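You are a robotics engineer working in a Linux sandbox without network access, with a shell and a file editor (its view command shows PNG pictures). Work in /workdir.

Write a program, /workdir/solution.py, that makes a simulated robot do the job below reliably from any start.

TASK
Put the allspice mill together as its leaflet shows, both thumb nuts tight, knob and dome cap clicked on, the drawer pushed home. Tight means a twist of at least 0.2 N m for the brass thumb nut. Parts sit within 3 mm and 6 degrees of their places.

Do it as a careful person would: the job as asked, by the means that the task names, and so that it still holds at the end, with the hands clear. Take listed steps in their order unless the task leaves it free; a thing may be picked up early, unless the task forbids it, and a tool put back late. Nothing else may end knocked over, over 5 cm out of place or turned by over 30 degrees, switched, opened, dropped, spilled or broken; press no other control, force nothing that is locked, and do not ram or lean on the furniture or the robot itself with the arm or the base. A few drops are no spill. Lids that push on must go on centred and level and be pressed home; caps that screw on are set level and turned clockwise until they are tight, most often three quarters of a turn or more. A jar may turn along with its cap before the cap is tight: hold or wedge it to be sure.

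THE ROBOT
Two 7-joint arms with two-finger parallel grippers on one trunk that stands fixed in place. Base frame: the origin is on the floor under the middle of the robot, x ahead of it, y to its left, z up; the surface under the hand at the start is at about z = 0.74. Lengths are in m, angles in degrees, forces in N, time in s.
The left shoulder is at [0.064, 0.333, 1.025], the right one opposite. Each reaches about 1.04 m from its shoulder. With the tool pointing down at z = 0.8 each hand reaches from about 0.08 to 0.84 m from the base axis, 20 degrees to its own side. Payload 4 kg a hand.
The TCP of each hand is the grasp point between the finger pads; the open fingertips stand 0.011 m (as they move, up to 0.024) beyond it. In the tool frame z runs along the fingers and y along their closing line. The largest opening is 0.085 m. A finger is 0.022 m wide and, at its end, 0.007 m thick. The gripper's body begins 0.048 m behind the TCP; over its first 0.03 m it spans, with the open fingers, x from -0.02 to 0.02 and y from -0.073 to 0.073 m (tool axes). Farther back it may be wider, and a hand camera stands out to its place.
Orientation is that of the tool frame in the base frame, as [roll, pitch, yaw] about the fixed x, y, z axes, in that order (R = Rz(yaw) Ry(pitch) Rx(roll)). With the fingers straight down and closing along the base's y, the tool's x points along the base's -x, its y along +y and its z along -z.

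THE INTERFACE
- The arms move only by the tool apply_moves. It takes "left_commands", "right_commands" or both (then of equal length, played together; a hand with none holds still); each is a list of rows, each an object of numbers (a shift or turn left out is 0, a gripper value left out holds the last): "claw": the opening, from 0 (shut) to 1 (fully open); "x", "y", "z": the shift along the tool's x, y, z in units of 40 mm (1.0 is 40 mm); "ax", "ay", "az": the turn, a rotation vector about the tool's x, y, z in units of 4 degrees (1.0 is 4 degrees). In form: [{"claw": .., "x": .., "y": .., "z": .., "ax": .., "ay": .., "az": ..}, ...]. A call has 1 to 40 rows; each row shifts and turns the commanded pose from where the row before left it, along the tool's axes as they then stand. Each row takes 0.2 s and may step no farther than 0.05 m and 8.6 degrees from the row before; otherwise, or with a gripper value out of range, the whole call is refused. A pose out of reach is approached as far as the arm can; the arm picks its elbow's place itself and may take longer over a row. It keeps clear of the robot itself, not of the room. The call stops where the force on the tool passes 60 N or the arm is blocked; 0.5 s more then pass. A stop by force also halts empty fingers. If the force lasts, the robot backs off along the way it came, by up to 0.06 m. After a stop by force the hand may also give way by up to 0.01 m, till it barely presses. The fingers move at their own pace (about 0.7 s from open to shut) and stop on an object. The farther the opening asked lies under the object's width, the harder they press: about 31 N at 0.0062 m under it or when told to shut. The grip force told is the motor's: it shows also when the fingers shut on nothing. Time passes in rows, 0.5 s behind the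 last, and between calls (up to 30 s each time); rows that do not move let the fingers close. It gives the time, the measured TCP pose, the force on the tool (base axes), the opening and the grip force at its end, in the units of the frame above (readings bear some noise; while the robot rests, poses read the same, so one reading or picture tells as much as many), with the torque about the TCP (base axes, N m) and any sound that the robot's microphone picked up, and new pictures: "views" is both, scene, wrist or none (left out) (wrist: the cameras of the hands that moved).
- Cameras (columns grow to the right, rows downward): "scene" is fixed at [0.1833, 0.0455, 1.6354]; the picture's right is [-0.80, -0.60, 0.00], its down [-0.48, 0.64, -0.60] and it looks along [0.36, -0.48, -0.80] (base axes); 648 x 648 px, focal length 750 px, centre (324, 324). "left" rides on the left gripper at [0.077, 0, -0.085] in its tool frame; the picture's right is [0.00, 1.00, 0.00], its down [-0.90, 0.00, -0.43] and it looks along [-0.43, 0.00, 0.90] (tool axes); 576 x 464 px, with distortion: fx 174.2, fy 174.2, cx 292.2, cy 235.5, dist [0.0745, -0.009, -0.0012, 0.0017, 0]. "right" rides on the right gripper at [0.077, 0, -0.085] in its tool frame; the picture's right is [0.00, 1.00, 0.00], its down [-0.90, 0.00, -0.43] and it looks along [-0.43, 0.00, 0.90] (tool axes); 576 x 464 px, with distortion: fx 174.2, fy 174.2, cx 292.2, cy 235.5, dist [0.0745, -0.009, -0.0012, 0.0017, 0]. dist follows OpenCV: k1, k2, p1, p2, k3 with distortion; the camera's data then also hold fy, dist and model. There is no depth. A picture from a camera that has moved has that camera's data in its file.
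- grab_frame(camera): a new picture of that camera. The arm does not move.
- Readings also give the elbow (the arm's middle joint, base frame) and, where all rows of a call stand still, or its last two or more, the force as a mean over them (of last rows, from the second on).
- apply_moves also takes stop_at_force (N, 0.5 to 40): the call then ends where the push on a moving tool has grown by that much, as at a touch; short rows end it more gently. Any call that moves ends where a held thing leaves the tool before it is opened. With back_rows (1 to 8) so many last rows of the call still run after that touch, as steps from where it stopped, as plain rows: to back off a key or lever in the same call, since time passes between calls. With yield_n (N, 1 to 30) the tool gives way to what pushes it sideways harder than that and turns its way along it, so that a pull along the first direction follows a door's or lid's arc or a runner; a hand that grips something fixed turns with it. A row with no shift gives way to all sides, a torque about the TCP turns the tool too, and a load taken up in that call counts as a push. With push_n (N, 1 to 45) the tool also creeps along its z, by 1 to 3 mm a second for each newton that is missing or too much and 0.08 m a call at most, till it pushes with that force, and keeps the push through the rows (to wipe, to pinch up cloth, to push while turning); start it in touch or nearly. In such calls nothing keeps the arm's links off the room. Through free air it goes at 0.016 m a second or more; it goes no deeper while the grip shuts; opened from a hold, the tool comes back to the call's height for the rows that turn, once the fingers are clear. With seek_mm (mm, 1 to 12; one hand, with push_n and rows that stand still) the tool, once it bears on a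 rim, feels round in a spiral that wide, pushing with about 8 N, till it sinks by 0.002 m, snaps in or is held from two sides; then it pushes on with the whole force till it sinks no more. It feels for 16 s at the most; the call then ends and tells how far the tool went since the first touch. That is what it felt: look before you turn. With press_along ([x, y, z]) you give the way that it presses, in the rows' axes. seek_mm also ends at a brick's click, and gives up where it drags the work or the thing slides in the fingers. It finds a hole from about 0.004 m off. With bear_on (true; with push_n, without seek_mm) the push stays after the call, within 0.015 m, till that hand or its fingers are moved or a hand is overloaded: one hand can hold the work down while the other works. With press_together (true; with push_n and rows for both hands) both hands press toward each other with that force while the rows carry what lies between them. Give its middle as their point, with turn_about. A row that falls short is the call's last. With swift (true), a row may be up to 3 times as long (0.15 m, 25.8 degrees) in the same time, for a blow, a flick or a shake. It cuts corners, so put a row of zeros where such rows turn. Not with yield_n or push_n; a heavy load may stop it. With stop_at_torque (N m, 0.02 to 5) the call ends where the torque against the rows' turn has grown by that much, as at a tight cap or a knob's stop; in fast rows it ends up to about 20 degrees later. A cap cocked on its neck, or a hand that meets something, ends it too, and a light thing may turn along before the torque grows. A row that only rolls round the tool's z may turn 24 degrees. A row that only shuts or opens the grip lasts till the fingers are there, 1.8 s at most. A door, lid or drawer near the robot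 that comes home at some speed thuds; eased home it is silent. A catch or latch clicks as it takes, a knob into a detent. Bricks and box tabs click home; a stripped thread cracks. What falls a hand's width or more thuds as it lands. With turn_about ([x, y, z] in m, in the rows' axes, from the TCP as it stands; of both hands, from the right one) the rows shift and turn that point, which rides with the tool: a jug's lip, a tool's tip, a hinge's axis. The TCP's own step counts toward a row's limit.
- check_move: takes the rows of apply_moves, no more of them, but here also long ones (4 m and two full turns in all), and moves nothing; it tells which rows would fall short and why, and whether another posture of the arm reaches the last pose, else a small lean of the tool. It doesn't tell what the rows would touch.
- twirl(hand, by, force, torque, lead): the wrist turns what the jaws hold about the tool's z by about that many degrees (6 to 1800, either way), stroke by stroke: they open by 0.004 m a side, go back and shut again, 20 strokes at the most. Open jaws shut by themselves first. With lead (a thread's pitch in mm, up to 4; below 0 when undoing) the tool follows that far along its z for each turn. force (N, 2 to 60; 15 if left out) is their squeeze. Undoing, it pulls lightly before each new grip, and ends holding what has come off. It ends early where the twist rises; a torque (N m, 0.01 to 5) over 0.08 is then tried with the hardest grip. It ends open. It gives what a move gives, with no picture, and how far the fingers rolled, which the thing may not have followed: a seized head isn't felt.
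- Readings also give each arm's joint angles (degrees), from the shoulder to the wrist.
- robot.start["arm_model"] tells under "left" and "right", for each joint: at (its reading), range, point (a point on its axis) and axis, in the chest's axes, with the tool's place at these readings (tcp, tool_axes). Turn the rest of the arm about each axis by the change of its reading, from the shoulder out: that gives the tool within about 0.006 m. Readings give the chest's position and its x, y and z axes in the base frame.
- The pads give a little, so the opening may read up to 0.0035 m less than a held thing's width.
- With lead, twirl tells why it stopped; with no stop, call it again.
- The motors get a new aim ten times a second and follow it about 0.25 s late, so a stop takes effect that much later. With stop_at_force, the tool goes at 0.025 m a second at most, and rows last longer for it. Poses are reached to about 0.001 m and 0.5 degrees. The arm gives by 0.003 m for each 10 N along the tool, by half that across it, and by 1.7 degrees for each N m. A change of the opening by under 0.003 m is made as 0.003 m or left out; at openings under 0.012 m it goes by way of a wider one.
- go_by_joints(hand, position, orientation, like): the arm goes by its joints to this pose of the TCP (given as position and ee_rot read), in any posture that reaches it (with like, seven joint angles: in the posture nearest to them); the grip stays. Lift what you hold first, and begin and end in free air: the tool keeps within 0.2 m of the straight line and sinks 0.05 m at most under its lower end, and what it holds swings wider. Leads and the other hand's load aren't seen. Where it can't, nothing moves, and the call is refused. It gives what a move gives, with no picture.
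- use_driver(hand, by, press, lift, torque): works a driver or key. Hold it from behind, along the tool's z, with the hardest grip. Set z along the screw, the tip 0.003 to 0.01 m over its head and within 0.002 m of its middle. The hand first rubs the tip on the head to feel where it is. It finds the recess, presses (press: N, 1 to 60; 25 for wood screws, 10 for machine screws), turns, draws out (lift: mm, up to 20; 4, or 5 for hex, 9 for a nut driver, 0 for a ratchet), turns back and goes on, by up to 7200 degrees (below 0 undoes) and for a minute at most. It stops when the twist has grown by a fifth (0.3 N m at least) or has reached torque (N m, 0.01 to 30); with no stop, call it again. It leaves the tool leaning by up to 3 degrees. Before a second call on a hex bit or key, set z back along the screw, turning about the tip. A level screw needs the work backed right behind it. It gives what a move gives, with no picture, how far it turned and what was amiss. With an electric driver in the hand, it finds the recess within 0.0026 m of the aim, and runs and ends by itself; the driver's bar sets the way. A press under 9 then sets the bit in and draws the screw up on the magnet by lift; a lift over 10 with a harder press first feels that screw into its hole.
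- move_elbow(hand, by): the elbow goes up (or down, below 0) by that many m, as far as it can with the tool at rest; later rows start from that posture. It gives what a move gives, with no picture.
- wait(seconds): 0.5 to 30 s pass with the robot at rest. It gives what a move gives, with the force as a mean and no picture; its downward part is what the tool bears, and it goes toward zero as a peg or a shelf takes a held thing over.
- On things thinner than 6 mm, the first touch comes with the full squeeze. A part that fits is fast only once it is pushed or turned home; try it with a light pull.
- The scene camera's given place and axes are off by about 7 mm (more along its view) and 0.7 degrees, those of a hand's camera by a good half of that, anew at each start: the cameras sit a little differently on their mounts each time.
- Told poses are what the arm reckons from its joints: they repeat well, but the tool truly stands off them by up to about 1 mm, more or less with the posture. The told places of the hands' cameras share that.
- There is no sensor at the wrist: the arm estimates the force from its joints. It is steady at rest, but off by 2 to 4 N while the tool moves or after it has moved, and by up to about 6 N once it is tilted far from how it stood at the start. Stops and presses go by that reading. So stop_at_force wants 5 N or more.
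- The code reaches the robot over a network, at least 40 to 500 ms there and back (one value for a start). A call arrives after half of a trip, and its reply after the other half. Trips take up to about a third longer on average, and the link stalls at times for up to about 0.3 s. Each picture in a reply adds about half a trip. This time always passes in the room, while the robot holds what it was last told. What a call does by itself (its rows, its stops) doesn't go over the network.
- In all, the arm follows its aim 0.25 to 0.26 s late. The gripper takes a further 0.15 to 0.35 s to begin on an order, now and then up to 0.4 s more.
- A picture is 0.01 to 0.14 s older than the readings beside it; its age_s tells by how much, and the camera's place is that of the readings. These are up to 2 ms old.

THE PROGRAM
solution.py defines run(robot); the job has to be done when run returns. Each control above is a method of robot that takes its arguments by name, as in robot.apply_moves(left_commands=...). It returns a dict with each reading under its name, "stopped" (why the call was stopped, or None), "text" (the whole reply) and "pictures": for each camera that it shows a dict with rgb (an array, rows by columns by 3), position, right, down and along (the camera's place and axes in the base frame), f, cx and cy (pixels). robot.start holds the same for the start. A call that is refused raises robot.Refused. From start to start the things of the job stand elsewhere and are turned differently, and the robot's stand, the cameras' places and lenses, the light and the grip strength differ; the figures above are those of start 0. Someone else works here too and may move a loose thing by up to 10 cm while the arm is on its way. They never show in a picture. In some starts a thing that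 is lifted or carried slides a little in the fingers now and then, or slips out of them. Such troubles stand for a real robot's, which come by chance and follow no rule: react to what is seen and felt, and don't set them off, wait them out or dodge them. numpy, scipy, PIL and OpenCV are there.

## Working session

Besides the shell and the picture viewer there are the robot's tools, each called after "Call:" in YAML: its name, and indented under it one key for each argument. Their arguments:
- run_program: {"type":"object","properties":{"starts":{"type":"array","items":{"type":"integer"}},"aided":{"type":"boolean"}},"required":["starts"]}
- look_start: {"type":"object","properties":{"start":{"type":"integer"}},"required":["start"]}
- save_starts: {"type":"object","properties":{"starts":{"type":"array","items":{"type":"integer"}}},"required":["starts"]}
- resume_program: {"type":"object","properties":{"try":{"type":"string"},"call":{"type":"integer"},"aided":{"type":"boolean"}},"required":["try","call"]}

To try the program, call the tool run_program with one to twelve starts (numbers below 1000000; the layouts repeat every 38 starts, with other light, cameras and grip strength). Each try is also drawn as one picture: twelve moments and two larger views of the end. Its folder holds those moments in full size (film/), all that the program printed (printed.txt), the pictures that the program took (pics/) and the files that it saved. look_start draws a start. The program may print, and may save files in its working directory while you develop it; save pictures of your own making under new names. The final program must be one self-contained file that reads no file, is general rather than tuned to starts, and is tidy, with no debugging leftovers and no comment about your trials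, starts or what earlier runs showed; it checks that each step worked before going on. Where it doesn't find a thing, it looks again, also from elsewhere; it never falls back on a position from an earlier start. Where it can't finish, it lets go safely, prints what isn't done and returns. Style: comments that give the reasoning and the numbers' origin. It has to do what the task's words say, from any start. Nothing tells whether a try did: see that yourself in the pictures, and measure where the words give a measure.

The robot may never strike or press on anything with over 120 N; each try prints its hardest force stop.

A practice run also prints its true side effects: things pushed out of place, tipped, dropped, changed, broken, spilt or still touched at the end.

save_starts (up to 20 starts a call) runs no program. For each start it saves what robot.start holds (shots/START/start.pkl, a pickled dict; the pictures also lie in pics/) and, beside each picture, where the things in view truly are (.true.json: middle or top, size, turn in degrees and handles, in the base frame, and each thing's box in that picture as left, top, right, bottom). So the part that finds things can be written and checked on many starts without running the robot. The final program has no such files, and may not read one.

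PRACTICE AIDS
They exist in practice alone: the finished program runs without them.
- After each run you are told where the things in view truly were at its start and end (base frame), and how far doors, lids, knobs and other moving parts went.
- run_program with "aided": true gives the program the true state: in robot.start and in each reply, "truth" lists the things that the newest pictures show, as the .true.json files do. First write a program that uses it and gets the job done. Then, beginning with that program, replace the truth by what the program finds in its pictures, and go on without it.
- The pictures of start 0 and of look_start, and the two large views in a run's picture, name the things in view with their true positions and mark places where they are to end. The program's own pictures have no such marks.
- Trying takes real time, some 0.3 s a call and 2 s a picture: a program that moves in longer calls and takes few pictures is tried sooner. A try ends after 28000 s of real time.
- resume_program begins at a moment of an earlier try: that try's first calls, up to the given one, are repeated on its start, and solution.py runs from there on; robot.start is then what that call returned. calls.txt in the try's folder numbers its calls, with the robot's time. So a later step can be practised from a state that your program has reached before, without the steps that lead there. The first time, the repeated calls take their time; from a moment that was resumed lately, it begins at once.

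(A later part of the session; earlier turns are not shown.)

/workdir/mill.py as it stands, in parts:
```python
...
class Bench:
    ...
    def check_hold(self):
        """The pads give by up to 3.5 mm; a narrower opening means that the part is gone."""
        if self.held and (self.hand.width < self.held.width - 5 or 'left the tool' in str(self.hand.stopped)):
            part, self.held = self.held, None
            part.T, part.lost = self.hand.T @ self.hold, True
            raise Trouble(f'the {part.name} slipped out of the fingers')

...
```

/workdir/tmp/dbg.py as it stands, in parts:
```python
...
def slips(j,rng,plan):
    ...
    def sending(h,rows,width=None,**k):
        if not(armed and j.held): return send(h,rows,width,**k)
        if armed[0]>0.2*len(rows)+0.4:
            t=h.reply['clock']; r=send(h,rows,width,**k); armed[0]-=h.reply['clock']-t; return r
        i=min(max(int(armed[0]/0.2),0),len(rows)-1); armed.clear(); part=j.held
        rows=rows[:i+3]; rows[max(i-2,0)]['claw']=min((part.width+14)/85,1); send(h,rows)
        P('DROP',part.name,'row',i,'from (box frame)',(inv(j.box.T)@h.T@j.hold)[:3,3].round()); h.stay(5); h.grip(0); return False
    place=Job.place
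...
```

Call:
run_program:
  starts: [20,21,22,23,24,25,27,28,32,33,35,37]
  aided: true

```text
start 20: the program ran to its end; ended at 658 s after 234 calls; force stops 0; side effects: none; picture: runs/029_start20/film.png
truly, at the start (base frame, m): walnut mill box middle [0.625, -0.391, 0.806], turned -84.0 degrees; ring burr middle [0.583, -0.579, 0.75], turned 177.0 degrees; burr spindle middle [0.715, -0.2, 0.804], turned -90.0 degrees; copper hopper middle [0.468, -0.316, 0.763], turned -44.0 degrees; iron bridge middle [0.66, -0.165, 0.767], turned -90.0 degrees; brass bush middle [0.608, -0.153, 0.75], turned -168.0 degrees; red grind ring middle [0.652, -0.594, 0.747], turned -89.0 degrees; steel crank middle [0.357, -0.433, 0.749], turned -161.0 degrees; catch drawer middle [0.519, -0.193, 0.76], turned -119.0 degrees; brass thumb nut middle [0.688, -0.694, 0.747], turned -25.0 degrees; brass thumb nut middle [0.629, -0.509, 0.747], turned 46.0 degrees; black dome cap middle [0.687, -0.513, 0.749], turned -72.0 degrees; walnut crank knob middle [0.464, -0.403, 0.754], turned -127.0 degrees; cork stopper middle [0.482, 0.013, 0.752], turned -90.0 degrees; cork stopper middle [0.482, -0.049, 0.752], turned -90.0 degrees; cork stopper middle [0.482, 0.075, 0.752], turned -90.0 degrees
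truly, at the end (base frame, m): walnut mill box middle [0.623, -0.393, 0.806], turned -86.0 degrees; ring burr middle [0.623, -0.393, 0.818], turned 94.0 degrees; burr spindle middle [0.623, -0.392, 0.856], turned -85.0 degrees; copper hopper middle [0.623, -0.392, 0.831], turned -43.0 degrees; iron bridge middle [0.623, -0.392, 0.858], turned -86.0 degrees; brass bush middle [0.608, -0.153, 0.75], turned -168.0 degrees; red grind ring middle [0.652, -0.594, 0.747], turned -89.0 degrees; steel crank middle [0.357, -0.433, 0.749], turned -161.0 degrees; catch drawer middle [0.519, -0.193, 0.76], turned -119.0 degrees; brass thumb nut middle [0.688, -0.694, 0.747], turned -25.0 degrees; brass thumb nut middle [0.61, -0.434, 0.821], turned 151.0 degrees; black dome cap middle [0.687, -0.513, 0.749], turned -72.0 degrees; walnut crank knob middle [0.464, -0.403, 0.754], turned -127.0 degrees; mill leaflet middle [0.866, -0.363, 0.873], turned -89.0 degrees; spindle stand middle [0.687, -0.165, 0.751], turned -90.0 degrees; lemongrass stalk middle [0.497, 0.399, 0.787], turned -90.0 degrees
rasp(s,part,G,width); armed.clear()
    ~~~~~^^^^^^^^^^^^^^^^
  File "solution.py", line 1499, in grasp
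    raise Trouble(f"the {part.name} wasn't gripped")
<run_path>.Trouble: the nut wasn't gripped

start 21: the program ran to its end; ended at 596 s after 168 calls; force stops 0; side effects: none; picture: runs/029_start21/film.png
truly, at the start (base frame, m): walnut mill box middle [0.501, -0.355, 0.806], turned -9.0 degrees; ring burr middle [0.663, -0.448, 0.75], turned -46.0 degrees; burr spindle middle [0.729, -0.134, 0.804], turned -97.0 degrees; copper hopper middle [0.395, -0.201, 0.763], turned 55.0 degrees; iron bridge middle [0.678, -0.092, 0.767], turned -97.0 degrees; brass bush middle [0.69, -0.215, 0.75], turned 12.0 degrees; red grind ring middle [0.691, -0.53, 0.747], turned -142.0 degrees; steel crank middle [0.439, -0.564, 0.749], turned 140.0 degrees; catch drawer middle [0.704, -0.32, 0.76], turned 61.0 degrees; brass thumb nut middle [0.566, -0.238, 0.747], turned 89.0 degrees; brass thumb nut middle [0.553, -0.49, 0.747], turned -108.0 degrees; black dome cap middle [0.745, -0.241, 0.749], turned 39.0 degrees; walnut crank knob middle [0.842, -0.488, 0.754], turned -60.0 degrees; cork stopper middle [0.532, 0.001, 0.752], turned -90.0 degrees; cork stopper middle [0.532, 0.063, 0.752], turned -90.0 degrees; price sign middle [0.61, 0.065, 0.763], turned -90.0 degrees
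truly, at the end (base frame, m): walnut mill box middle [0.501, -0.355, 0.806], turned -9.0 degrees; ring burr middle [0.501, -0.355, 0.818], turned -7.0 degrees; burr spindle middle [0.505, -0.335, 0.858], turned -91.0 degrees; copper hopper middle [0.395, -0.201, 0.763], turned 55.0 degrees; iron bridge middle [0.678, -0.092, 0.767], turned -97.0 degrees; brass bush middle [0.69, -0.215, 0.75], turned 12.0 degrees; red grind ring middle [0.691, -0.53, 0.747], turned -142.0 degrees; steel crank middle [0.439, -0.564, 0.749], turned 140.0 degrees; catch drawer middle [0.704, -0.32, 0.76], turned 61.0 degrees; brass thumb nut middle [0.566, -0.238, 0.747], turned 89.0 degrees; brass thumb nut middle [0.553, -0.49, 0.747], turned -108.0 degrees; black dome cap middle [0.745, -0.241, 0.749], turned 39.0 degrees; walnut crank knob middle [0.842, -0.488, 0.754], turned -60.0 degrees; spindle stand middle [0.705, -0.096, 0.751], turned -97.0 degrees; mill leaflet middle [0.91, -0.213, 0.873], turned -95.0 degrees; rack upright middle [0.677, 0.037, 0.782], turned -90.0 degrees
(s,part,G,width); armed.clear()
    ~~~~~^^^^^^^^^^^^^^^^
  File "solution.py", line 1499, in grasp
    raise Trouble(f"the {part.name} wasn't gripped")
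<run_path>.Trouble: the spindle wasn't gripped

start 22: the program ran to its end; ended at 1139 s after 437 calls; force stops 0; side effects: none; picture: runs/029_start22/film.png
truly, at the start (base frame, m): walnut mill box middle [0.709, -0.316, 0.806], turned 93.0 degrees; ring burr middle [0.616, -0.536, 0.75], turned -12.0 degrees; burr spindle middle [0.804, -0.162, 0.804], turned -88.0 degrees; copper hopper middle [0.664, -0.125, 0.763], turned -70.0 degrees; iron bridge middle [0.748, -0.128, 0.767], turned -88.0 degrees; brass bush middle [0.522, -0.105, 0.75], turned 88.0 degrees; red grind ring middle [0.772, -0.484, 0.747], turned 174.0 degrees; steel crank middle [0.501, -0.392, 0.749], turned -178.0 degrees; catch drawer middle [0.52, -0.298, 0.76], turned -69.0 degrees; brass thumb nut middle [0.538, -0.592, 0.747], turned -87.0 degrees; brass thumb nut middle [0.703, -0.558, 0.747], turned 18.0 degrees; black dome cap middle [0.583, -0.412, 0.749], turned -178.0 degrees; walnut crank knob middle [0.657, -0.46, 0.754], turned 71.0 degrees; cork stopper middle [0.582, 0.001, 0.752], turned -90.0 degrees; cork stopper middle [0.582, 0.063, 0.752], turned -90.0 degrees; cork stopper middle [0.582, 0.125, 0.752], turned -90.0 degrees
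truly, at the end (base frame, m): walnut mill box middle [0.633, -0.316, 0.806], turned 93.0 degrees; ring burr middle [0.633, -0.316, 0.818], turned -84.0 degrees; burr spindle middle [0.633, -0.315, 0.856], turned -86.0 degrees; copper hopper middle [0.634, -0.316, 0.831], turned -67.0 degrees; iron bridge middle [0.634, -0.315, 0.858], turned -87.0 degrees; brass bush middle [0.634, -0.315, 0.864], turned 84.0 degrees; red grind ring middle [0.633, -0.315, 0.881], turned 163.0 degrees; steel crank middle [0.631, -0.278, 0.898], turned 94.0 degrees; catch drawer middle [0.663, -0.315, 0.772], turned 93.0 degrees; brass thumb nut middle [0.636, -0.368, 0.869], turned -118.0 degrees; brass thumb nut middle [0.63, -0.264, 0.869], turned 9.0 degrees; black dome cap middle [0.633, -0.313, 0.913], turned -175.0 degrees; walnut crank knob middle [0.628, -0.241, 0.905], turned 64.0 degrees; lemongrass stalk middle [0.597, 0.449, 0.787], turned -90.0 degrees; top rail middle [0.597, 0.275, 0.746], turned -88.0 degrees
DONE 1135.0

start 23: the program ran to its end; ended at 1398 s after 426 calls; force stops 0; side effects: none; picture: runs/029_start23/film.png
truly, at the start (base frame, m): walnut mill box middle [0.643, -0.36, 0.806], turned -95.0 degrees; ring burr middle [0.444, -0.511, 0.75], turned 26.0 degrees; burr spindle middle [0.699, -0.179, 0.804], turned -87.0 degrees; copper hopper middle [0.52, -0.166, 0.763], turned -156.0 degrees; iron bridge middle [0.642, -0.147, 0.767], turned -87.0 degrees; brass bush middle [0.618, -0.252, 0.75], turned 123.0 degrees; red grind ring middle [0.524, -0.461, 0.747], turned -164.0 degrees; steel crank middle [0.429, -0.599, 0.749], turned -61.0 degrees; catch drawer middle [0.462, -0.309, 0.76], turned -99.0 degrees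; brass thumb nut middle [0.662, -0.501, 0.747], turned -4.0 degrees; brass thumb nut middle [0.627, -0.573, 0.747], turned 73.0 degrees; black dome cap middle [0.566, -0.549, 0.749], turned 88.0 degrees; walnut crank knob middle [0.531, -0.389, 0.754], turned 26.0 degrees; cork stopper middle [0.482, 0.013, 0.752], turned -90.0 degrees; cork stopper middle [0.482, -0.049, 0.752], turned -90.0 degrees; cork stopper middle [0.482, 0.075, 0.752], turned -90.0 degrees
truly, at the end (base frame, m): walnut mill box middle [0.643, -0.36, 0.806], turned -95.0 degrees; ring burr middle [0.643, -0.36, 0.818], turned 86.0 degrees; burr spindle middle [0.644, -0.36, 0.856], turned -91.0 degrees; copper hopper middle [0.643, -0.36, 0.831], turned -139.0 degrees; iron bridge middle [0.643, -0.36, 0.858], turned -94.0 degrees; brass bush middle [0.618, -0.252, 0.75], turned 123.0 degrees; red grind ring middle [0.524, -0.461, 0.747], turned -164.0 degrees; steel crank middle [0.429, -0.599, 0.749], turned -61.0 degrees; catch drawer middle [0.462, -0.309, 0.76], turned -99.0 degrees; brass thumb nut middle [0.662, -0.501, 0.747], turned -4.0 degrees; brass thumb nut middle [0.627, -0.573, 0.747], turned 73.0 degrees; black dome cap middle [0.566, -0.549, 0.749], turned 88.0 degrees; walnut crank knob middle [0.531, -0.389, 0.754], turned 26.0 degrees; mill leaflet middle [0.858, -0.359, 0.873], turned -94.0 degrees; spindle stand middle [0.669, -0.146, 0.751], turned -87.0 degrees; lemongrass stalk middle [0.497, 0.399, 0.787], turned -90.0 degrees
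v=o(j,*a)
  File "solution.py", line 1278, in sweep
    raise RuntimeError('looking for the parts again and again has led nowhere')
RuntimeError: looking for the parts again and again has led nowhere

start 24: the program ran to its end; ended at 988 s after 357 calls; force stops 0; side effects: none; picture: runs/029_start24/film.png
truly, at the start (base frame, m): walnut mill box middle [0.436, -0.238, 0.806], turned 38.0 degrees; ring burr middle [0.596, -0.555, 0.75], turned -4.0 degrees; burr spindle middle [0.765, -0.25, 0.804], turned -90.0 degrees; copper hopper middle [0.637, -0.142, 0.763], turned 178.0 degrees; iron bridge middle [0.71, -0.215, 0.767], turned -90.0 degrees; brass bush middle [0.921, -0.168, 0.75], turned 86.0 degrees; red grind ring middle [0.408, -0.454, 0.747], turned -98.0 degrees; steel crank middle [0.616, -0.652, 0.749], turned 90.0 degrees; catch drawer middle [0.562, -0.466, 0.76], turned 76.0 degrees; brass thumb nut middle [0.797, -0.702, 0.747], turned -102.0 degrees; brass thumb nut middle [0.669, -0.431, 0.747], turned -152.0 degrees; black dome cap middle [0.664, -0.559, 0.749], turned -103.0 degrees; walnut crank knob middle [0.755, -0.519, 0.754], turned -165.0 degrees; cork stopper middle [0.532, -0.099, 0.752], turned -90.0 degrees; cork stopper middle [0.532, -0.037, 0.752], turned -90.0 degrees; cork stopper middle [0.532, 0.025, 0.752], turned -90.0 degrees
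truly, at the end (base frame, m): walnut mill box middle [0.436, -0.238, 0.806], turned 38.0 degrees; ring burr middle [0.436, -0.238, 0.818], turned 38.0 degrees; burr spindle middle [0.765, -0.25, 0.804], turned -90.0 degrees; copper hopper middle [0.637, -0.142, 0.763], turned 178.0 degrees; iron bridge middle [0.71, -0.215, 0.767], turned -90.0 degrees; brass bush middle [0.921, -0.168, 0.75], turned 86.0 degrees; red grind ring middle [0.408, -0.454, 0.747], turned -98.0 degrees; steel crank middle [0.616, -0.652, 0.749], turned 90.0 degrees; catch drawer middle [0.562, -0.466, 0.76], turned 76.0 degrees; brass thumb nut middle [0.797, -0.702, 0.747], turned -102.0 degrees; brass thumb nut middle [0.669, -0.431, 0.747], turned -152.0 degrees; black dome cap middle [0.664, -0.559, 0.749], turned -103.0 degrees; walnut crank knob middle [0.755, -0.519, 0.754], turned -165.0 degrees; top rail middle [0.547, 0.175, 0.746], turned -88.0 degrees; cork stopper middle [0.532, 0.025, 0.752], turned -90.0 degrees; rack upright middle [0.677, -0.007, 0.782], turned -90.0 degrees
v=o(j,*a)
  File "solution.py", line 1278, in sweep
    raise RuntimeError('looking for the parts again and again has led nowhere')
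RuntimeError: looking for the parts again and again has led nowhere

start 25: the program ran to its end; ended at 1037 s after 303 calls; force stops 0; side effects: none; picture: runs/029_start25/film.png
truly, at the start (base frame, m): walnut mill box middle [0.711, -0.454, 0.806], turned -3.0 degrees; ring burr middle [0.678, -0.743, 0.75], turned -170.0 degrees; burr spindle middle [0.757, -0.263, 0.804], turned -95.0 degrees; copper hopper middle [0.489, -0.238, 0.763], turned 160.0 degrees; iron bridge middle [0.706, -0.223, 0.767], turned -95.0 degrees; brass bush middle [0.441, -0.419, 0.75], turned 151.0 degrees; red grind ring middle [0.554, -0.483, 0.747], turned 108.0 degrees; steel crank middle [0.636, -0.254, 0.749], turned 109.0 degrees; catch drawer middle [0.57, -0.374, 0.76], turned -171.0 degrees; brass thumb nut middle [0.438, -0.496, 0.747], turned -36.0 degrees; brass thumb nut middle [0.659, -0.607, 0.747], turned 175.0 degrees; black dome cap middle [0.529, -0.579, 0.749], turned 44.0 degrees; walnut crank knob middle [0.725, -0.613, 0.754], turned -135.0 degrees; cork stopper middle [0.532, -0.037, 0.752], turned -90.0 degrees; cork stopper middle [0.532, -0.099, 0.752], turned -90.0 degrees; cork stopper middle [0.532, 0.025, 0.752], turned -90.0 degrees
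truly, at the end (base frame, m): walnut mill box middle [0.654, -0.409, 0.806], turned -20.0 degrees; ring burr middle [0.654, -0.49, 0.762], turned 155.0 degrees; burr spindle middle [0.757, -0.263, 0.804], turned -95.0 degrees; copper hopper middle [0.489, -0.238, 0.763], turned 160.0 degrees; iron bridge middle [0.706, -0.223, 0.767], turned -95.0 degrees; brass bush middle [0.441, -0.419, 0.75], turned 151.0 degrees; red grind ring middle [0.554, -0.483, 0.747], turned 108.0 degrees; steel crank middle [0.636, -0.254, 0.749], turned 109.0 degrees; catch drawer middle [0.571, -0.674, 0.76], turned -170.0 degrees; brass thumb nut middle [0.438, -0.496, 0.747], turned -36.0 degrees; brass thumb nut middle [0.659, -0.607, 0.747], turned 175.0 degrees; black dome cap middle [0.529, -0.579, 0.749], turned 44.0 degrees; walnut crank knob middle [0.725, -0.613, 0.754], turned -135.0 degrees; mill leaflet middle [0.907, -0.4, 0.873], turned -90.0 degrees; spindle stand middle [0.733, -0.225, 0.751], turned -95.0 degrees; lemongrass stalk middle [0.547, 0.349, 0.787], turned -90.0 degrees
asp(s,part,G,width); armed.clear()
    ~~~~~^^^^^^^^^^^^^^^^
  File "solution.py", line 1499, in grasp
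    raise Trouble(f"the {part.name} wasn't gripped")
<run_path>.Trouble: the burr wasn't gripped

start 27: the program ran to its end; ended at 617 s after 167 calls; force stops 0; side effects: none; picture: runs/029_start27/film.png
truly, at the start (base frame, m): walnut mill box middle [0.7, -0.409, 0.806], turned -100.0 degrees; ring burr middle [0.736, -0.554, 0.75], turned -138.0 degrees; burr spindle middle [0.73, -0.248, 0.804], turned -80.0 degrees; copper hopper middle [0.437, -0.248, 0.763], turned -172.0 degrees; iron bridge middle [0.67, -0.223, 0.767], turned -80.0 degrees; brass bush middle [0.893, -0.15, 0.75], turned 32.0 degrees; red grind ring middle [0.555, -0.527, 0.747], turned 37.0 degrees; steel crank middle [0.514, -0.622, 0.749], turned -44.0 degrees; catch drawer middle [0.547, -0.265, 0.76], turned -27.0 degrees; brass thumb nut middle [0.671, -0.628, 0.747], turned 87.0 degrees; brass thumb nut middle [0.539, -0.475, 0.747], turned -1.0 degrees; black dome cap middle [0.716, -0.69, 0.749], turned -125.0 degrees; walnut crank knob middle [0.674, -0.55, 0.754], turned -13.0 degrees; red grinder crank middle [0.141, -0.675, 0.754], turned 90.0 degrees; cork stopper middle [0.532, -0.037, 0.752], turned -90.0 degrees; cork stopper middle [0.532, 0.025, 0.752], turned -90.0 degrees
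truly, at the end (base frame, m): walnut mill box middle [0.7, -0.409, 0.806], turned -100.0 degrees; ring burr middle [0.7, -0.408, 0.818], turned -102.0 degrees; burr spindle middle [0.717, -0.366, 0.821], turned 57.0 degrees; copper hopper middle [0.437, -0.248, 0.763], turned -172.0 degrees; iron bridge middle [0.669, -0.223, 0.767], turned -80.0 degrees; brass bush middle [0.893, -0.15, 0.75], turned 32.0 degrees; red grind ring middle [0.555, -0.527, 0.747], turned 37.0 degrees; steel crank middle [0.514, -0.622, 0.749], turned -44.0 degrees; catch drawer middle [0.547, -0.265, 0.76], turned -27.0 degrees; brass thumb nut middle [0.671, -0.628, 0.747], turned 87.0 degrees; brass thumb nut middle [0.539, -0.475, 0.747], turned -1.0 degrees; black dome cap middle [0.716, -0.69, 0.749], turned -125.0 degrees; walnut crank knob middle [0.674, -0.55, 0.754], turned -13.0 degrees; spindle stand middle [0.696, -0.219, 0.751], turned -80.0 degrees; rack upright middle [0.677, -0.063, 0.782], turned -90.0 degrees; header sign middle [0.751, -0.035, 0.83], turned -90.0 degrees
(s,part,G,width); armed.clear()
    ~~~~~^^^^^^^^^^^^^^^^
  File "solution.py", line 1499, in grasp
    raise Trouble(f"the {part.name} wasn't gripped")
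<run_path>.Trouble: the spindle wasn't gripped

start 28: the program ran to its end; ended at 2101 s after 654 calls; force stops 0; side effects: mill drawer is still touched; picture: runs/029_start28/film.png
truly, at the start (base frame, m): walnut mill box middle [0.657, -0.347, 0.806], turned -98.0 degrees; ring burr middle [0.522, -0.474, 0.75], turned -176.0 degrees; burr spindle middle [0.71, -0.162, 0.804], turned -90.0 degrees; copper hopper middle [0.495, -0.179, 0.763], turned 153.0 degrees; iron bridge middle [0.654, -0.127, 0.767], turned -90.0 degrees; brass bush middle [0.573, -0.08, 0.75], turned -81.0 degrees; red grind ring middle [0.595, -0.638, 0.747], turned -113.0 degrees; steel crank middle [0.637, -0.502, 0.749], turned 157.0 degrees; catch drawer middle [0.493, -0.278, 0.76], turned -99.0 degrees; brass thumb nut middle [0.653, -0.575, 0.747], turned -78.0 degrees; brass thumb nut middle [0.559, -0.536, 0.747], turned -100.0 degrees; black dome cap middle [0.593, -0.581, 0.749], turned -124.0 degrees; walnut crank knob middle [0.421, -0.427, 0.754], turned 53.0 degrees; rack upright middle [0.627, 0.037, 0.782], turned -90.0 degrees; cork stopper middle [0.482, 0.001, 0.752], turned -90.0 degrees; header sign middle [0.701, 0.065, 0.83], turned -90.0 degrees
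truly, at the end (base frame, m): walnut mill box middle [0.659, -0.348, 0.806], turned -97.0 degrees; ring burr middle [0.659, -0.348, 0.818], turned -97.0 degrees; burr spindle middle [0.659, -0.348, 0.856], turned -8.0 degrees; copper hopper middle [0.659, -0.349, 0.831], turned 161.0 degrees; iron bridge middle [0.659, -0.348, 0.858], turned -97.0 degrees; brass bush middle [0.659, -0.348, 0.864], turned 40.0 degrees; red grind ring middle [0.659, -0.348, 0.881], turned -110.0 degrees; steel crank middle [0.654, -0.384, 0.898], turned -97.0 degrees; catch drawer middle [0.472, -0.274, 0.786], turned -99.0 degrees; brass thumb nut middle [0.665, -0.297, 0.869], turned -88.0 degrees; brass thumb nut middle [0.652, -0.4, 0.869], turned -113.0 degrees; black dome cap middle [0.659, -0.349, 0.913], turned -116.0 degrees; walnut crank knob middle [0.649, -0.421, 0.906], turned 66.0 degrees; spindle stand middle [0.681, -0.127, 0.751], turned -90.0 degrees; cork stopper middle [0.482, 0.001, 0.752], turned -90.0 degrees; cork stopper middle [0.482, 0.063, 0.752], turned -90.0 degrees
^^^^^^^^^^^^^^^^^^^^^^^^^^^^^
  File "solution.py", line 2157, in g
    if (rep.get('clock') or 0)>_LIMIT[0]: raise TimeUp()
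                                          ^^^^^^^^^^^^^^
<run_path>.TimeUp

start 32: the program ran to its end; ended at 1465 s after 529 calls; force stops 0; side effects: none; picture: runs/029_start32/film.png
truly, at the start (base frame, m): walnut mill box middle [0.753, -0.359, 0.806], turned -87.0 degrees; ring burr middle [0.698, -0.676, 0.75], turned 54.0 degrees; burr spindle middle [0.812, -0.205, 0.804], turned -89.0 degrees; copper hopper middle [0.656, -0.102, 0.763], turned 101.0 degrees; iron bridge middle [0.756, -0.171, 0.767], turned -89.0 degrees; brass bush middle [0.514, -0.209, 0.75], turned 95.0 degrees; red grind ring middle [0.565, -0.45, 0.747], turned -98.0 degrees; steel crank middle [0.649, -0.213, 0.749], turned 38.0 degrees; catch drawer middle [0.521, -0.343, 0.76], turned 131.0 degrees; brass thumb nut middle [0.486, -0.538, 0.747], turned -134.0 degrees; brass thumb nut middle [0.615, -0.33, 0.747], turned -98.0 degrees; black dome cap middle [0.691, -0.559, 0.749], turned -156.0 degrees; walnut crank knob middle [0.786, -0.51, 0.754], turned -74.0 degrees; cork stopper middle [0.582, -0.049, 0.752], turned -90.0 degrees; cork stopper middle [0.582, 0.013, 0.752], turned -90.0 degrees; price sign middle [0.66, 0.015, 0.763], turned -90.0 degrees
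truly, at the end (base frame, m): walnut mill box middle [0.718, -0.359, 0.806], turned -88.0 degrees; ring burr middle [0.718, -0.359, 0.818], turned 95.0 degrees; burr spindle middle [0.718, -0.359, 0.856], turned -87.0 degrees; copper hopper middle [0.718, -0.36, 0.831], turned 104.0 degrees; iron bridge middle [0.718, -0.358, 0.858], turned 92.0 degrees; brass bush middle [0.718, -0.359, 0.864], turned 77.0 degrees; red grind ring middle [0.718, -0.359, 0.881], turned -97.0 degrees; steel crank middle [0.72, -0.395, 0.898], turned -87.0 degrees; catch drawer middle [0.688, -0.361, 0.772], turned -88.0 degrees; brass thumb nut middle [0.716, -0.307, 0.869], turned -131.0 degrees; brass thumb nut middle [0.72, -0.411, 0.869], turned -80.0 degrees; black dome cap middle [0.718, -0.36, 0.913], turned -157.0 degrees; walnut crank knob middle [0.722, -0.432, 0.906], turned -55.0 degrees; lemongrass stalk middle [0.597, 0.399, 0.787], turned -90.0 degrees; cork stopper middle [0.582, -0.049, 0.752], turned -90.0 degrees
DONE 1461.6

start 33: the program ran to its end; ended at 460 s after 165 calls; force stops 0; side effects: none; picture: runs/029_start33/film.png
truly, at the start (base frame, m): walnut mill box middle [0.446, -0.431, 0.806], turned 105.0 degrees; ring burr middle [0.739, -0.392, 0.75], turned -46.0 degrees; burr spindle middle [0.753, -0.132, 0.804], turned -92.0 degrees; copper hopper middle [0.586, -0.302, 0.763], turned -2.0 degrees; iron bridge middle [0.699, -0.095, 0.767], turned -92.0 degrees; brass bush middle [0.776, -0.222, 0.75], turned -12.0 degrees; red grind ring middle [0.673, -0.233, 0.747], turned -90.0 degrees; steel crank middle [0.638, -0.582, 0.749], turned 161.0 degrees; catch drawer middle [0.49, -0.113, 0.76], turned 99.0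 degrees; brass thumb nut middle [0.703, -0.463, 0.747], turned 28.0 degrees; brass thumb nut middle [0.734, -0.31, 0.747], turned -168.0 degrees; black dome cap middle [0.624, -0.419, 0.749], turned -171.0 degrees; walnut crank knob middle [0.653, -0.301, 0.754], turned -81.0 degrees; square column middle [0.162, -0.677, 0.78], turned -180.0 degrees; cork stopper middle [0.532, 0.001, 0.752], turned -90.0 degrees; rack upright middle [0.677, 0.037, 0.782], turned -90.0 degrees
truly, at the end (base frame, m): walnut mill box middle [0.446, -0.431, 0.806], turned 105.0 degrees; ring burr middle [0.446, -0.43, 0.818], turned -76.0 degrees; burr spindle middle [0.446, -0.431, 0.856], turned -91.0 degrees; copper hopper middle [0.446, -0.43, 0.831], turned -2.0 degrees; iron bridge middle [0.654, -0.144, 0.744], turned -88.0 degrees; brass bush middle [0.776, -0.222, 0.75], turned -12.0 degrees; red grind ring middle [0.56, -0.319, 0.747], turned -89.0 degrees; steel crank middle [0.638, -0.582, 0.749], turned 161.0 degrees; catch drawer middle [0.49, -0.113, 0.76], turned 99.0 degrees; brass thumb nut middle [0.703, -0.463, 0.747], turned 28.0 degrees; brass thumb nut middle [0.734, -0.31, 0.747], turned -168.0 degrees; black dome cap middle [0.624, -0.419, 0.749], turned -171.0 degrees; walnut crank knob middle [0.653, -0.301, 0.754], turned -81.0 degrees; spindle stand middle [0.726, -0.096, 0.751], turned -92.0 degrees; rack upright middle [0.677, 0.037, 0.782], turned -90.0 degrees; cork stopper middle [0.532, 0.001, 0.752], turned -90.0 degrees
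p(s,part,G,width); armed.clear()
    ~~~~~^^^^^^^^^^^^^^^^
  File "solution.py", line 1499, in grasp
    raise Trouble(f"the {part.name} wasn't gripped")
<run_path>.Trouble: the bridge wasn't gripped

start 35: the program ran to its end; ended at 1358 s after 417 calls; force stops 0; side effects: none; picture: runs/029_start35/film.png
truly, at the start (base frame, m): walnut mill box middle [0.602, -0.319, 0.806], turned -95.0 degrees; ring burr middle [0.664, -0.577, 0.75], turned -2.0 degrees; burr spindle middle [0.708, -0.125, 0.804], turned -91.0 degrees; copper hopper middle [0.559, -0.098, 0.763], turned -148.0 degrees; iron bridge middle [0.653, -0.089, 0.767], turned -91.0 degrees; brass bush middle [0.418, -0.048, 0.75], turned -135.0 degrees; red grind ring middle [0.404, -0.389, 0.747], turned 73.0 degrees; steel crank middle [0.515, -0.517, 0.749], turned -176.0 degrees; catch drawer middle [0.426, -0.167, 0.76], turned 102.0 degrees; brass thumb nut middle [0.869, -0.553, 0.747], turned -27.0 degrees; brass thumb nut middle [0.417, -0.585, 0.747], turned -148.0 degrees; black dome cap middle [0.433, -0.535, 0.749], turned 142.0 degrees; walnut crank knob middle [0.631, -0.438, 0.754], turned -167.0 degrees; cork stopper middle [0.482, 0.001, 0.752], turned -90.0 degrees; cork stopper middle [0.482, 0.063, 0.752], turned -90.0 degrees; cork stopper middle [0.482, 0.125, 0.752], turned -90.0 degrees
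truly, at the end (base frame, m): walnut mill box middle [0.602, -0.319, 0.806], turned -95.0 degrees; ring burr middle [0.602, -0.319, 0.818], turned 85.0 degrees; burr spindle middle [0.603, -0.319, 0.856], turned -96.0 degrees; copper hopper middle [0.603, -0.319, 0.831], turned -151.0 degrees; iron bridge middle [0.602, -0.318, 0.858], turned -95.0 degrees; brass bush middle [0.418, -0.048, 0.75], turned -135.0 degrees; red grind ring middle [0.404, -0.389, 0.747], turned 73.0 degrees; steel crank middle [0.515, -0.517, 0.749], turned -176.0 degrees; catch drawer middle [0.426, -0.167, 0.76], turned 102.0 degrees; brass thumb nut middle [0.869, -0.553, 0.747], turned -27.0 degrees; brass thumb nut middle [0.417, -0.585, 0.747], turned -148.0 degrees; black dome cap middle [0.433, -0.535, 0.749], turned 142.0 degrees; walnut crank knob middle [0.631, -0.438, 0.754], turned -167.0 degrees; mill leaflet middle [0.86, -0.294, 0.873], turned -94.0 degrees; spindle stand middle [0.68, -0.089, 0.751], turned -91.0 degrees; cork stopper middle [0.482, 0.001, 0.752], turned -90.0 degrees
v=o(j,*a)
  File "solution.py", line 1278, in sweep
    raise RuntimeError('looking for the parts again and again has led nowhere')
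RuntimeError: looking for the parts again and again has led nowhere

start 37: the program ran to its end; ended at 1964 s after 607 calls; force stops 0; side effects: none; picture: runs/029_start37/film.png
truly, at the start (base frame, m): walnut mill box middle [0.705, -0.336, 0.806], turned -95.0 degrees; ring burr middle [0.451, -0.629, 0.75], turned 2.0 degrees; burr spindle middle [0.738, -0.198, 0.804], turned -89.0 degrees; copper hopper middle [0.447, -0.339, 0.763], turned 127.0 degrees; iron bridge middle [0.682, -0.164, 0.767], turned -89.0 degrees; brass bush middle [0.898, -0.119, 0.75], turned -81.0 degrees; red grind ring middle [0.708, -0.634, 0.747], turned 9.0 degrees; steel crank middle [0.548, -0.251, 0.749], turned 41.0 degrees; catch drawer middle [0.422, -0.206, 0.76], turned 93.0 degrees; brass thumb nut middle [0.667, -0.486, 0.747], turned 31.0 degrees; brass thumb nut middle [0.537, -0.449, 0.747], turned 82.0 degrees; black dome cap middle [0.524, -0.544, 0.749], turned -80.0 degrees; walnut crank knob middle [0.529, -0.393, 0.754], turned -136.0 degrees; cork stopper middle [0.532, -0.049, 0.752], turned -90.0 degrees; cork stopper middle [0.532, 0.013, 0.752], turned -90.0 degrees; cork stopper middle [0.532, 0.075, 0.752], turned -90.0 degrees
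truly, at the end (base frame, m): walnut mill box middle [0.705, -0.336, 0.806], turned -95.0 degrees; ring burr middle [0.705, -0.336, 0.818], turned 85.0 degrees; burr spindle middle [0.705, -0.336, 0.856], turned -94.0 degrees; copper hopper middle [0.704, -0.336, 0.831], turned 117.0 degrees; iron bridge middle [0.704, -0.335, 0.858], turned -95.0 degrees; brass bush middle [0.88, -0.199, 0.753], turned 153.0 degrees; red grind ring middle [0.708, -0.634, 0.747], turned 9.0 degrees; steel crank middle [0.548, -0.251, 0.749], turned 41.0 degrees; catch drawer middle [0.422, -0.206, 0.76], turned 93.0 degrees; brass thumb nut middle [0.7, -0.387, 0.869], turned -65.0 degrees; brass thumb nut middle [0.709, -0.284, 0.869], turned 46.0 degrees; black dome cap middle [0.524, -0.543, 0.749], turned -80.0 degrees; walnut crank knob middle [0.529, -0.393, 0.754], turned -136.0 degrees; cork stopper middle [0.532, 0.075, 0.752], turned -90.0 degrees; rack upright middle [0.677, 0.043, 0.782], turned -90.0 degrees; price sign middle [0.61, 0.015, 0.763], turned -90.0 degrees
v=o(j,*a)
  File "solution.py", line 1278, in sweep
    raise RuntimeError('looking for the parts again and again has led nowhere')
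RuntimeError: looking for the parts again and again has led nowhere
```

```bash
cd /workdir; for s in 20 21 22 23 24 25 27 28 32 33 35 37; do echo "== $s $(grep -a PLAN runs/029_start$s/log.txt)"; grep -aE "DROP|searched|TROUBLE" runs/029_start$s/log.txt | sed -E 's/ truth .* in box frame//; s/from \(box frame\)//; s/TROUBLE the //; s/slipped out of the fingers/SLIP/; s/\.0//g' | awk '{k=$0; sub(/^[0-9]+ /,"",k); if(k==p){n++}else{if(n)printf " (x%d)",n+1; printf "\n  %s",$0; n=0}; p=k} END{if(n)printf " (x%d)",n+1; print ""}' | grep -v SLIP | head -24; done
```

```text
== 20 0 PLAN ['hopper', 'ring', 'cap', 'nut', 'bridge']
    P('PLAN',plan); full(j)

  130 DROP hopper row 5  [-51. -86. 125.]
  201 searched hopper True [([-84, -129, 23], 0)]
  242 DROP bridge row 5  [-156.   40.  148.]
  328 searched bridge True [([-188, 48, 27], 0)]
  382 DROP nut row 0  [ 52.  -1. 136.]
  405 searched nut True [([308, 34, 7], 0), ([52, 1, 135], 0)]
  433 searched nut True [([308, 34, 7], 0), ([42, -18, 81], 90)]
  459 nut wasn't gripped (x8)
== 21 0 PLAN ['drawer', 'bridge', 'spindle', 'crank', 'cap']
    P('PLAN',plan); full(j)

  113 DROP spindle row 20  [  1.  -1. 113.]
  234 searched spindle True [([0, 20, 118], 22)]
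  266 spindle wasn't gripped (x9)
== 22 0 PLAN ['knob', 'bush', 'drawer', 'ring', 'nut']

  222 searched burr True [([-314, 55, 10], 0)]
  350 DROP nut row 19  [ 52.  -1. 158.]
  364 searched nut True [([-270, 111, 7], 0), ([30, -4, 129], 0)]
  685 DROP bush row 0  [  2.  -0. 187.]
  699 searched bush True [([1, 0, 124], 0)]
  739 DROP ring row 0  [  1.  -1. 187.]
  755 searched ring True [([1, 1, 141], 0)]
  840 DROP knob row 5  [-117.  -14.  131.]
  914 searched knob True [([-145, -15, 14], 0)]
  988 DROP drawer row 6  [-137.   94.  105.]
  1075 searched drawer True [([-150, 116, 20], 0)]
== 23 0 PLAN ['crank', 'bridge', 'knob', 'hopper', 'burr']
    P('PLAN',plan); full(j)

  92 DROP burr row 5  [ 105. -118.   65.]
  166 searched burr True [([148, -166, 10], 0)]
  224 DROP hopper row 10  [-65. -48. 169.]
  296 searched hopper True [([-130, -143, 23], 0)]
  347 DROP bridge row 3  [  2. -30. 224.]
  466 bridge isn't to be found
  466 searched bridge False [([-1, 0, 118], 0)]
  613 bridge isn't to be found
  613 searched bridge False [([-1, -1, 118], 0)]
  771 bridge isn't to be found
  771 searched bridge False [([-0, -0, 118], 0)]
  932 bridge isn't to be found
  932 searched bridge False [([-1, -1, 118], 0)]
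  1086 bridge isn't to be found
  1086 searched bridge False [([-0, -0, 118], 0)]
  1248 bridge isn't to be found
  1248 searched bridge False [([-1, -1, 118], 0)]
  1398 bridge isn't to be found
  1398 searched bridge False [([-0, -0, 118], 0)]
== 24 0 PLAN ['hopper', 'crank', 'drawer', 'nut', 'burr']
    P('PLAN',plan); full(j)

  98 DROP burr row 0  [-1.  1. 87.]
  158 burr isn't to be found
  158 searched burr False [([-1, -0, 78], 0)]
  276 burr isn't to be found
  276 searched burr False [([-1, -1, 78], 0)]
  396 burr isn't to be found
  396 searched burr False [([-1, -0, 78], 0)]
  513 burr isn't to be found
  513 searched burr False [([-0, -1, 78], 0)]
  634 burr isn't to be found
  634 searched burr False [([-1, -0, 78], 0)]
  752 burr isn't to be found
  752 searched burr False [([-0, -0, 78], 0)]
  870 burr isn't to be found
  870 searched burr False [([-1, -0, 78], 0)]
  988 burr isn't to be found
  988 searched burr False [([-0, -0, 78], 0)]
== 25 0 PLAN ['burr', 'crank', 'knob', 'nut', 'cap']
    P('PLAN',plan); full(j)

  193 DROP burr row 18  [ -1.  -1. 148.]
  320 burr isn't to be found
  320 searched burr False [([28, -76, 22], 61)]
  498 burr isn't to be found
  498 searched burr False [([28, -76, 22], 61)]
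  683 searched burr True [([28, -76, 21], 61)]
  706 burr wasn't gripped (x4)
  963 searched burr True [([28, -76, 22], 61)]
  985 burr wasn't gripped (x3)
== 27 0 PLAN ['nut', 'spindle', 'knob', 'drawer', 'bridge']
    P('PLAN',plan); full(j)

  111 DROP spindle row 14  [ -0.  -1. 113.]
  235 searched spindle True [([-45, 9, 81], 113)]
  277 spindle wasn't gripped (x9)
== 28 0 PLAN ['drawer', 'bridge', 'nut', 'bush', 'crank']
    P('PLAN',plan); full(j)

  140 spindle didn't stay in its place
  259 searched spindle True [([-160, 16, 24], 76)]
  351 DROP bridge row 7  [-108.  -17.  168.]
  441 searched bridge True [([-152, -23, 22], 10)]
  493 DROP nut row 9  [189. -65.  32.]
  574 searched nut True [([226, 28, 7], 0), ([200, -73, 7], 0)]
  852 searched nut True [([290, 65, 7], 0), ([51, -0, 129], 0)]
  1064 DROP bush row 13  [-53. -26. 172.]
  1142 searched bush True [([-91, -65, 10], 90)]
  1168 bush wasn't gripped (x6)
  1513 DROP crank row 10  [ 76.  16. 150.]
  1617 searched crank True [([116, -11, 7], 176)]
  1927 DROP drawer row 0  [   0. -118.   13.]
  2090 drawer doesn't go into its place
== 32 0 PLAN ['drawer', 'crank', 'bush', 'burr', 'knob']

  118 DROP burr row 9  [137. -16. 112.]
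  191 searched burr True [([174, -22, 11], 0)]
  596 searched nut True [([102, -166, 11], 37), ([52, -0, 130], 0)]
  825 DROP bush row 12  [-43. -55. 180.]
  902 searched bush True [([-67, -85, 11], 0)]
  983 DROP crank row 18  [-97. -70. 151.]
  1083 searched crank True [([-132, -47, 10], 0)]
  1136 DROP knob row 7  [124.  38. 159.]
  1215 searched knob True [([146, 54, 15], 0)]
  1312 DROP drawer row 11  [  -5. -150.   25.]
  1404 searched drawer True [([-7, -165, 21], 0)]
== 33 0 PLAN ['crank', 'ring', 'bush', 'drawer', 'bridge']
    P('PLAN',plan); full(j)

  174 DROP bridge row 22  [ 194. -248.   46.]
  263 searched bridge True [([223, -276, 4], 0)]
  278 bridge wasn't gripped (x2)
  307 DROP ring row 0  [ 135. -168.   12.]
  325 bridge wasn't gripped (x6)
== 35 0 PLAN ['bridge', 'drawer', 'hopper', 'nut', 'ring']
    P('PLAN',plan); full(j)

  97 burr wasn't gripped
  185 searched burr True [([241, 138, 11], 0)]
  252 DROP hopper row 8  [-109.  -31.  148.]
  326 searched hopper True [([-131, -39, 24], 0)]
  372 DROP bridge row 0  [  1.  -1. 187.]
  480 bridge isn't to be found
  480 searched bridge False [([-1, -1, 119], 0)]
  636 bridge isn't to be found
  636 searched bridge False [([-1, -0, 119], 0)]
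  778 bridge isn't to be found
  778 searched bridge False [([-1, -0, 119], 0)]
  922 bridge isn't to be found
  922 searched bridge False [([-1, -0, 119], 0)]
  1063 bridge isn't to be found
  1063 searched bridge False [([-1, -0, 119], 0)]
  1208 bridge isn't to be found
  1208 searched bridge False [([-1, -0, 119], 0)]
  1358 bridge isn't to be found
  1358 searched bridge False [([-1, -0, 119], 0)]
== 37 0 PLAN ['nut', 'hopper', 'ring', 'bush', 'burr']
    P('PLAN',plan); full(j)

  102 DROP burr row 4  [ 214. -157.   33.]
  183 burr isn't to be found
  183 searched burr False [([264, -154, 10], 0)]
  337 DROP hopper row 8  [  10. -105.  104.]
  416 searched hopper True [([19, -162, 23], 0)]
  510 searched hopper True [([21, -142, 23], 0)]
  595 DROP nut row 0  [ 53.   0. 145.]
  704 searched nut True [([211, -18, 7], 0), ([127, -158, 7], 0)]
  1079 DROP bush row 10  [-116.   86.  173.]
  1197 bush isn't to be found
  1197 searched bush False [([-151, 163, 13], 180)]
  1377 bush isn't to be found
  1377 searched bush False [([-150, 163, 13], 180)]
  1553 bush isn't to be found
  1553 searched bush False [([-151, 163, 13], 180)]
  1731 bush isn't to be found
  1731 searched bush False [([-150, 163, 13], 180)]
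  1908 bush isn't to be found
  1908 searched bush False [([-151, 163, 13], 180)]
  1964 searched bush False [([-150, 163, 13], 180)]
```

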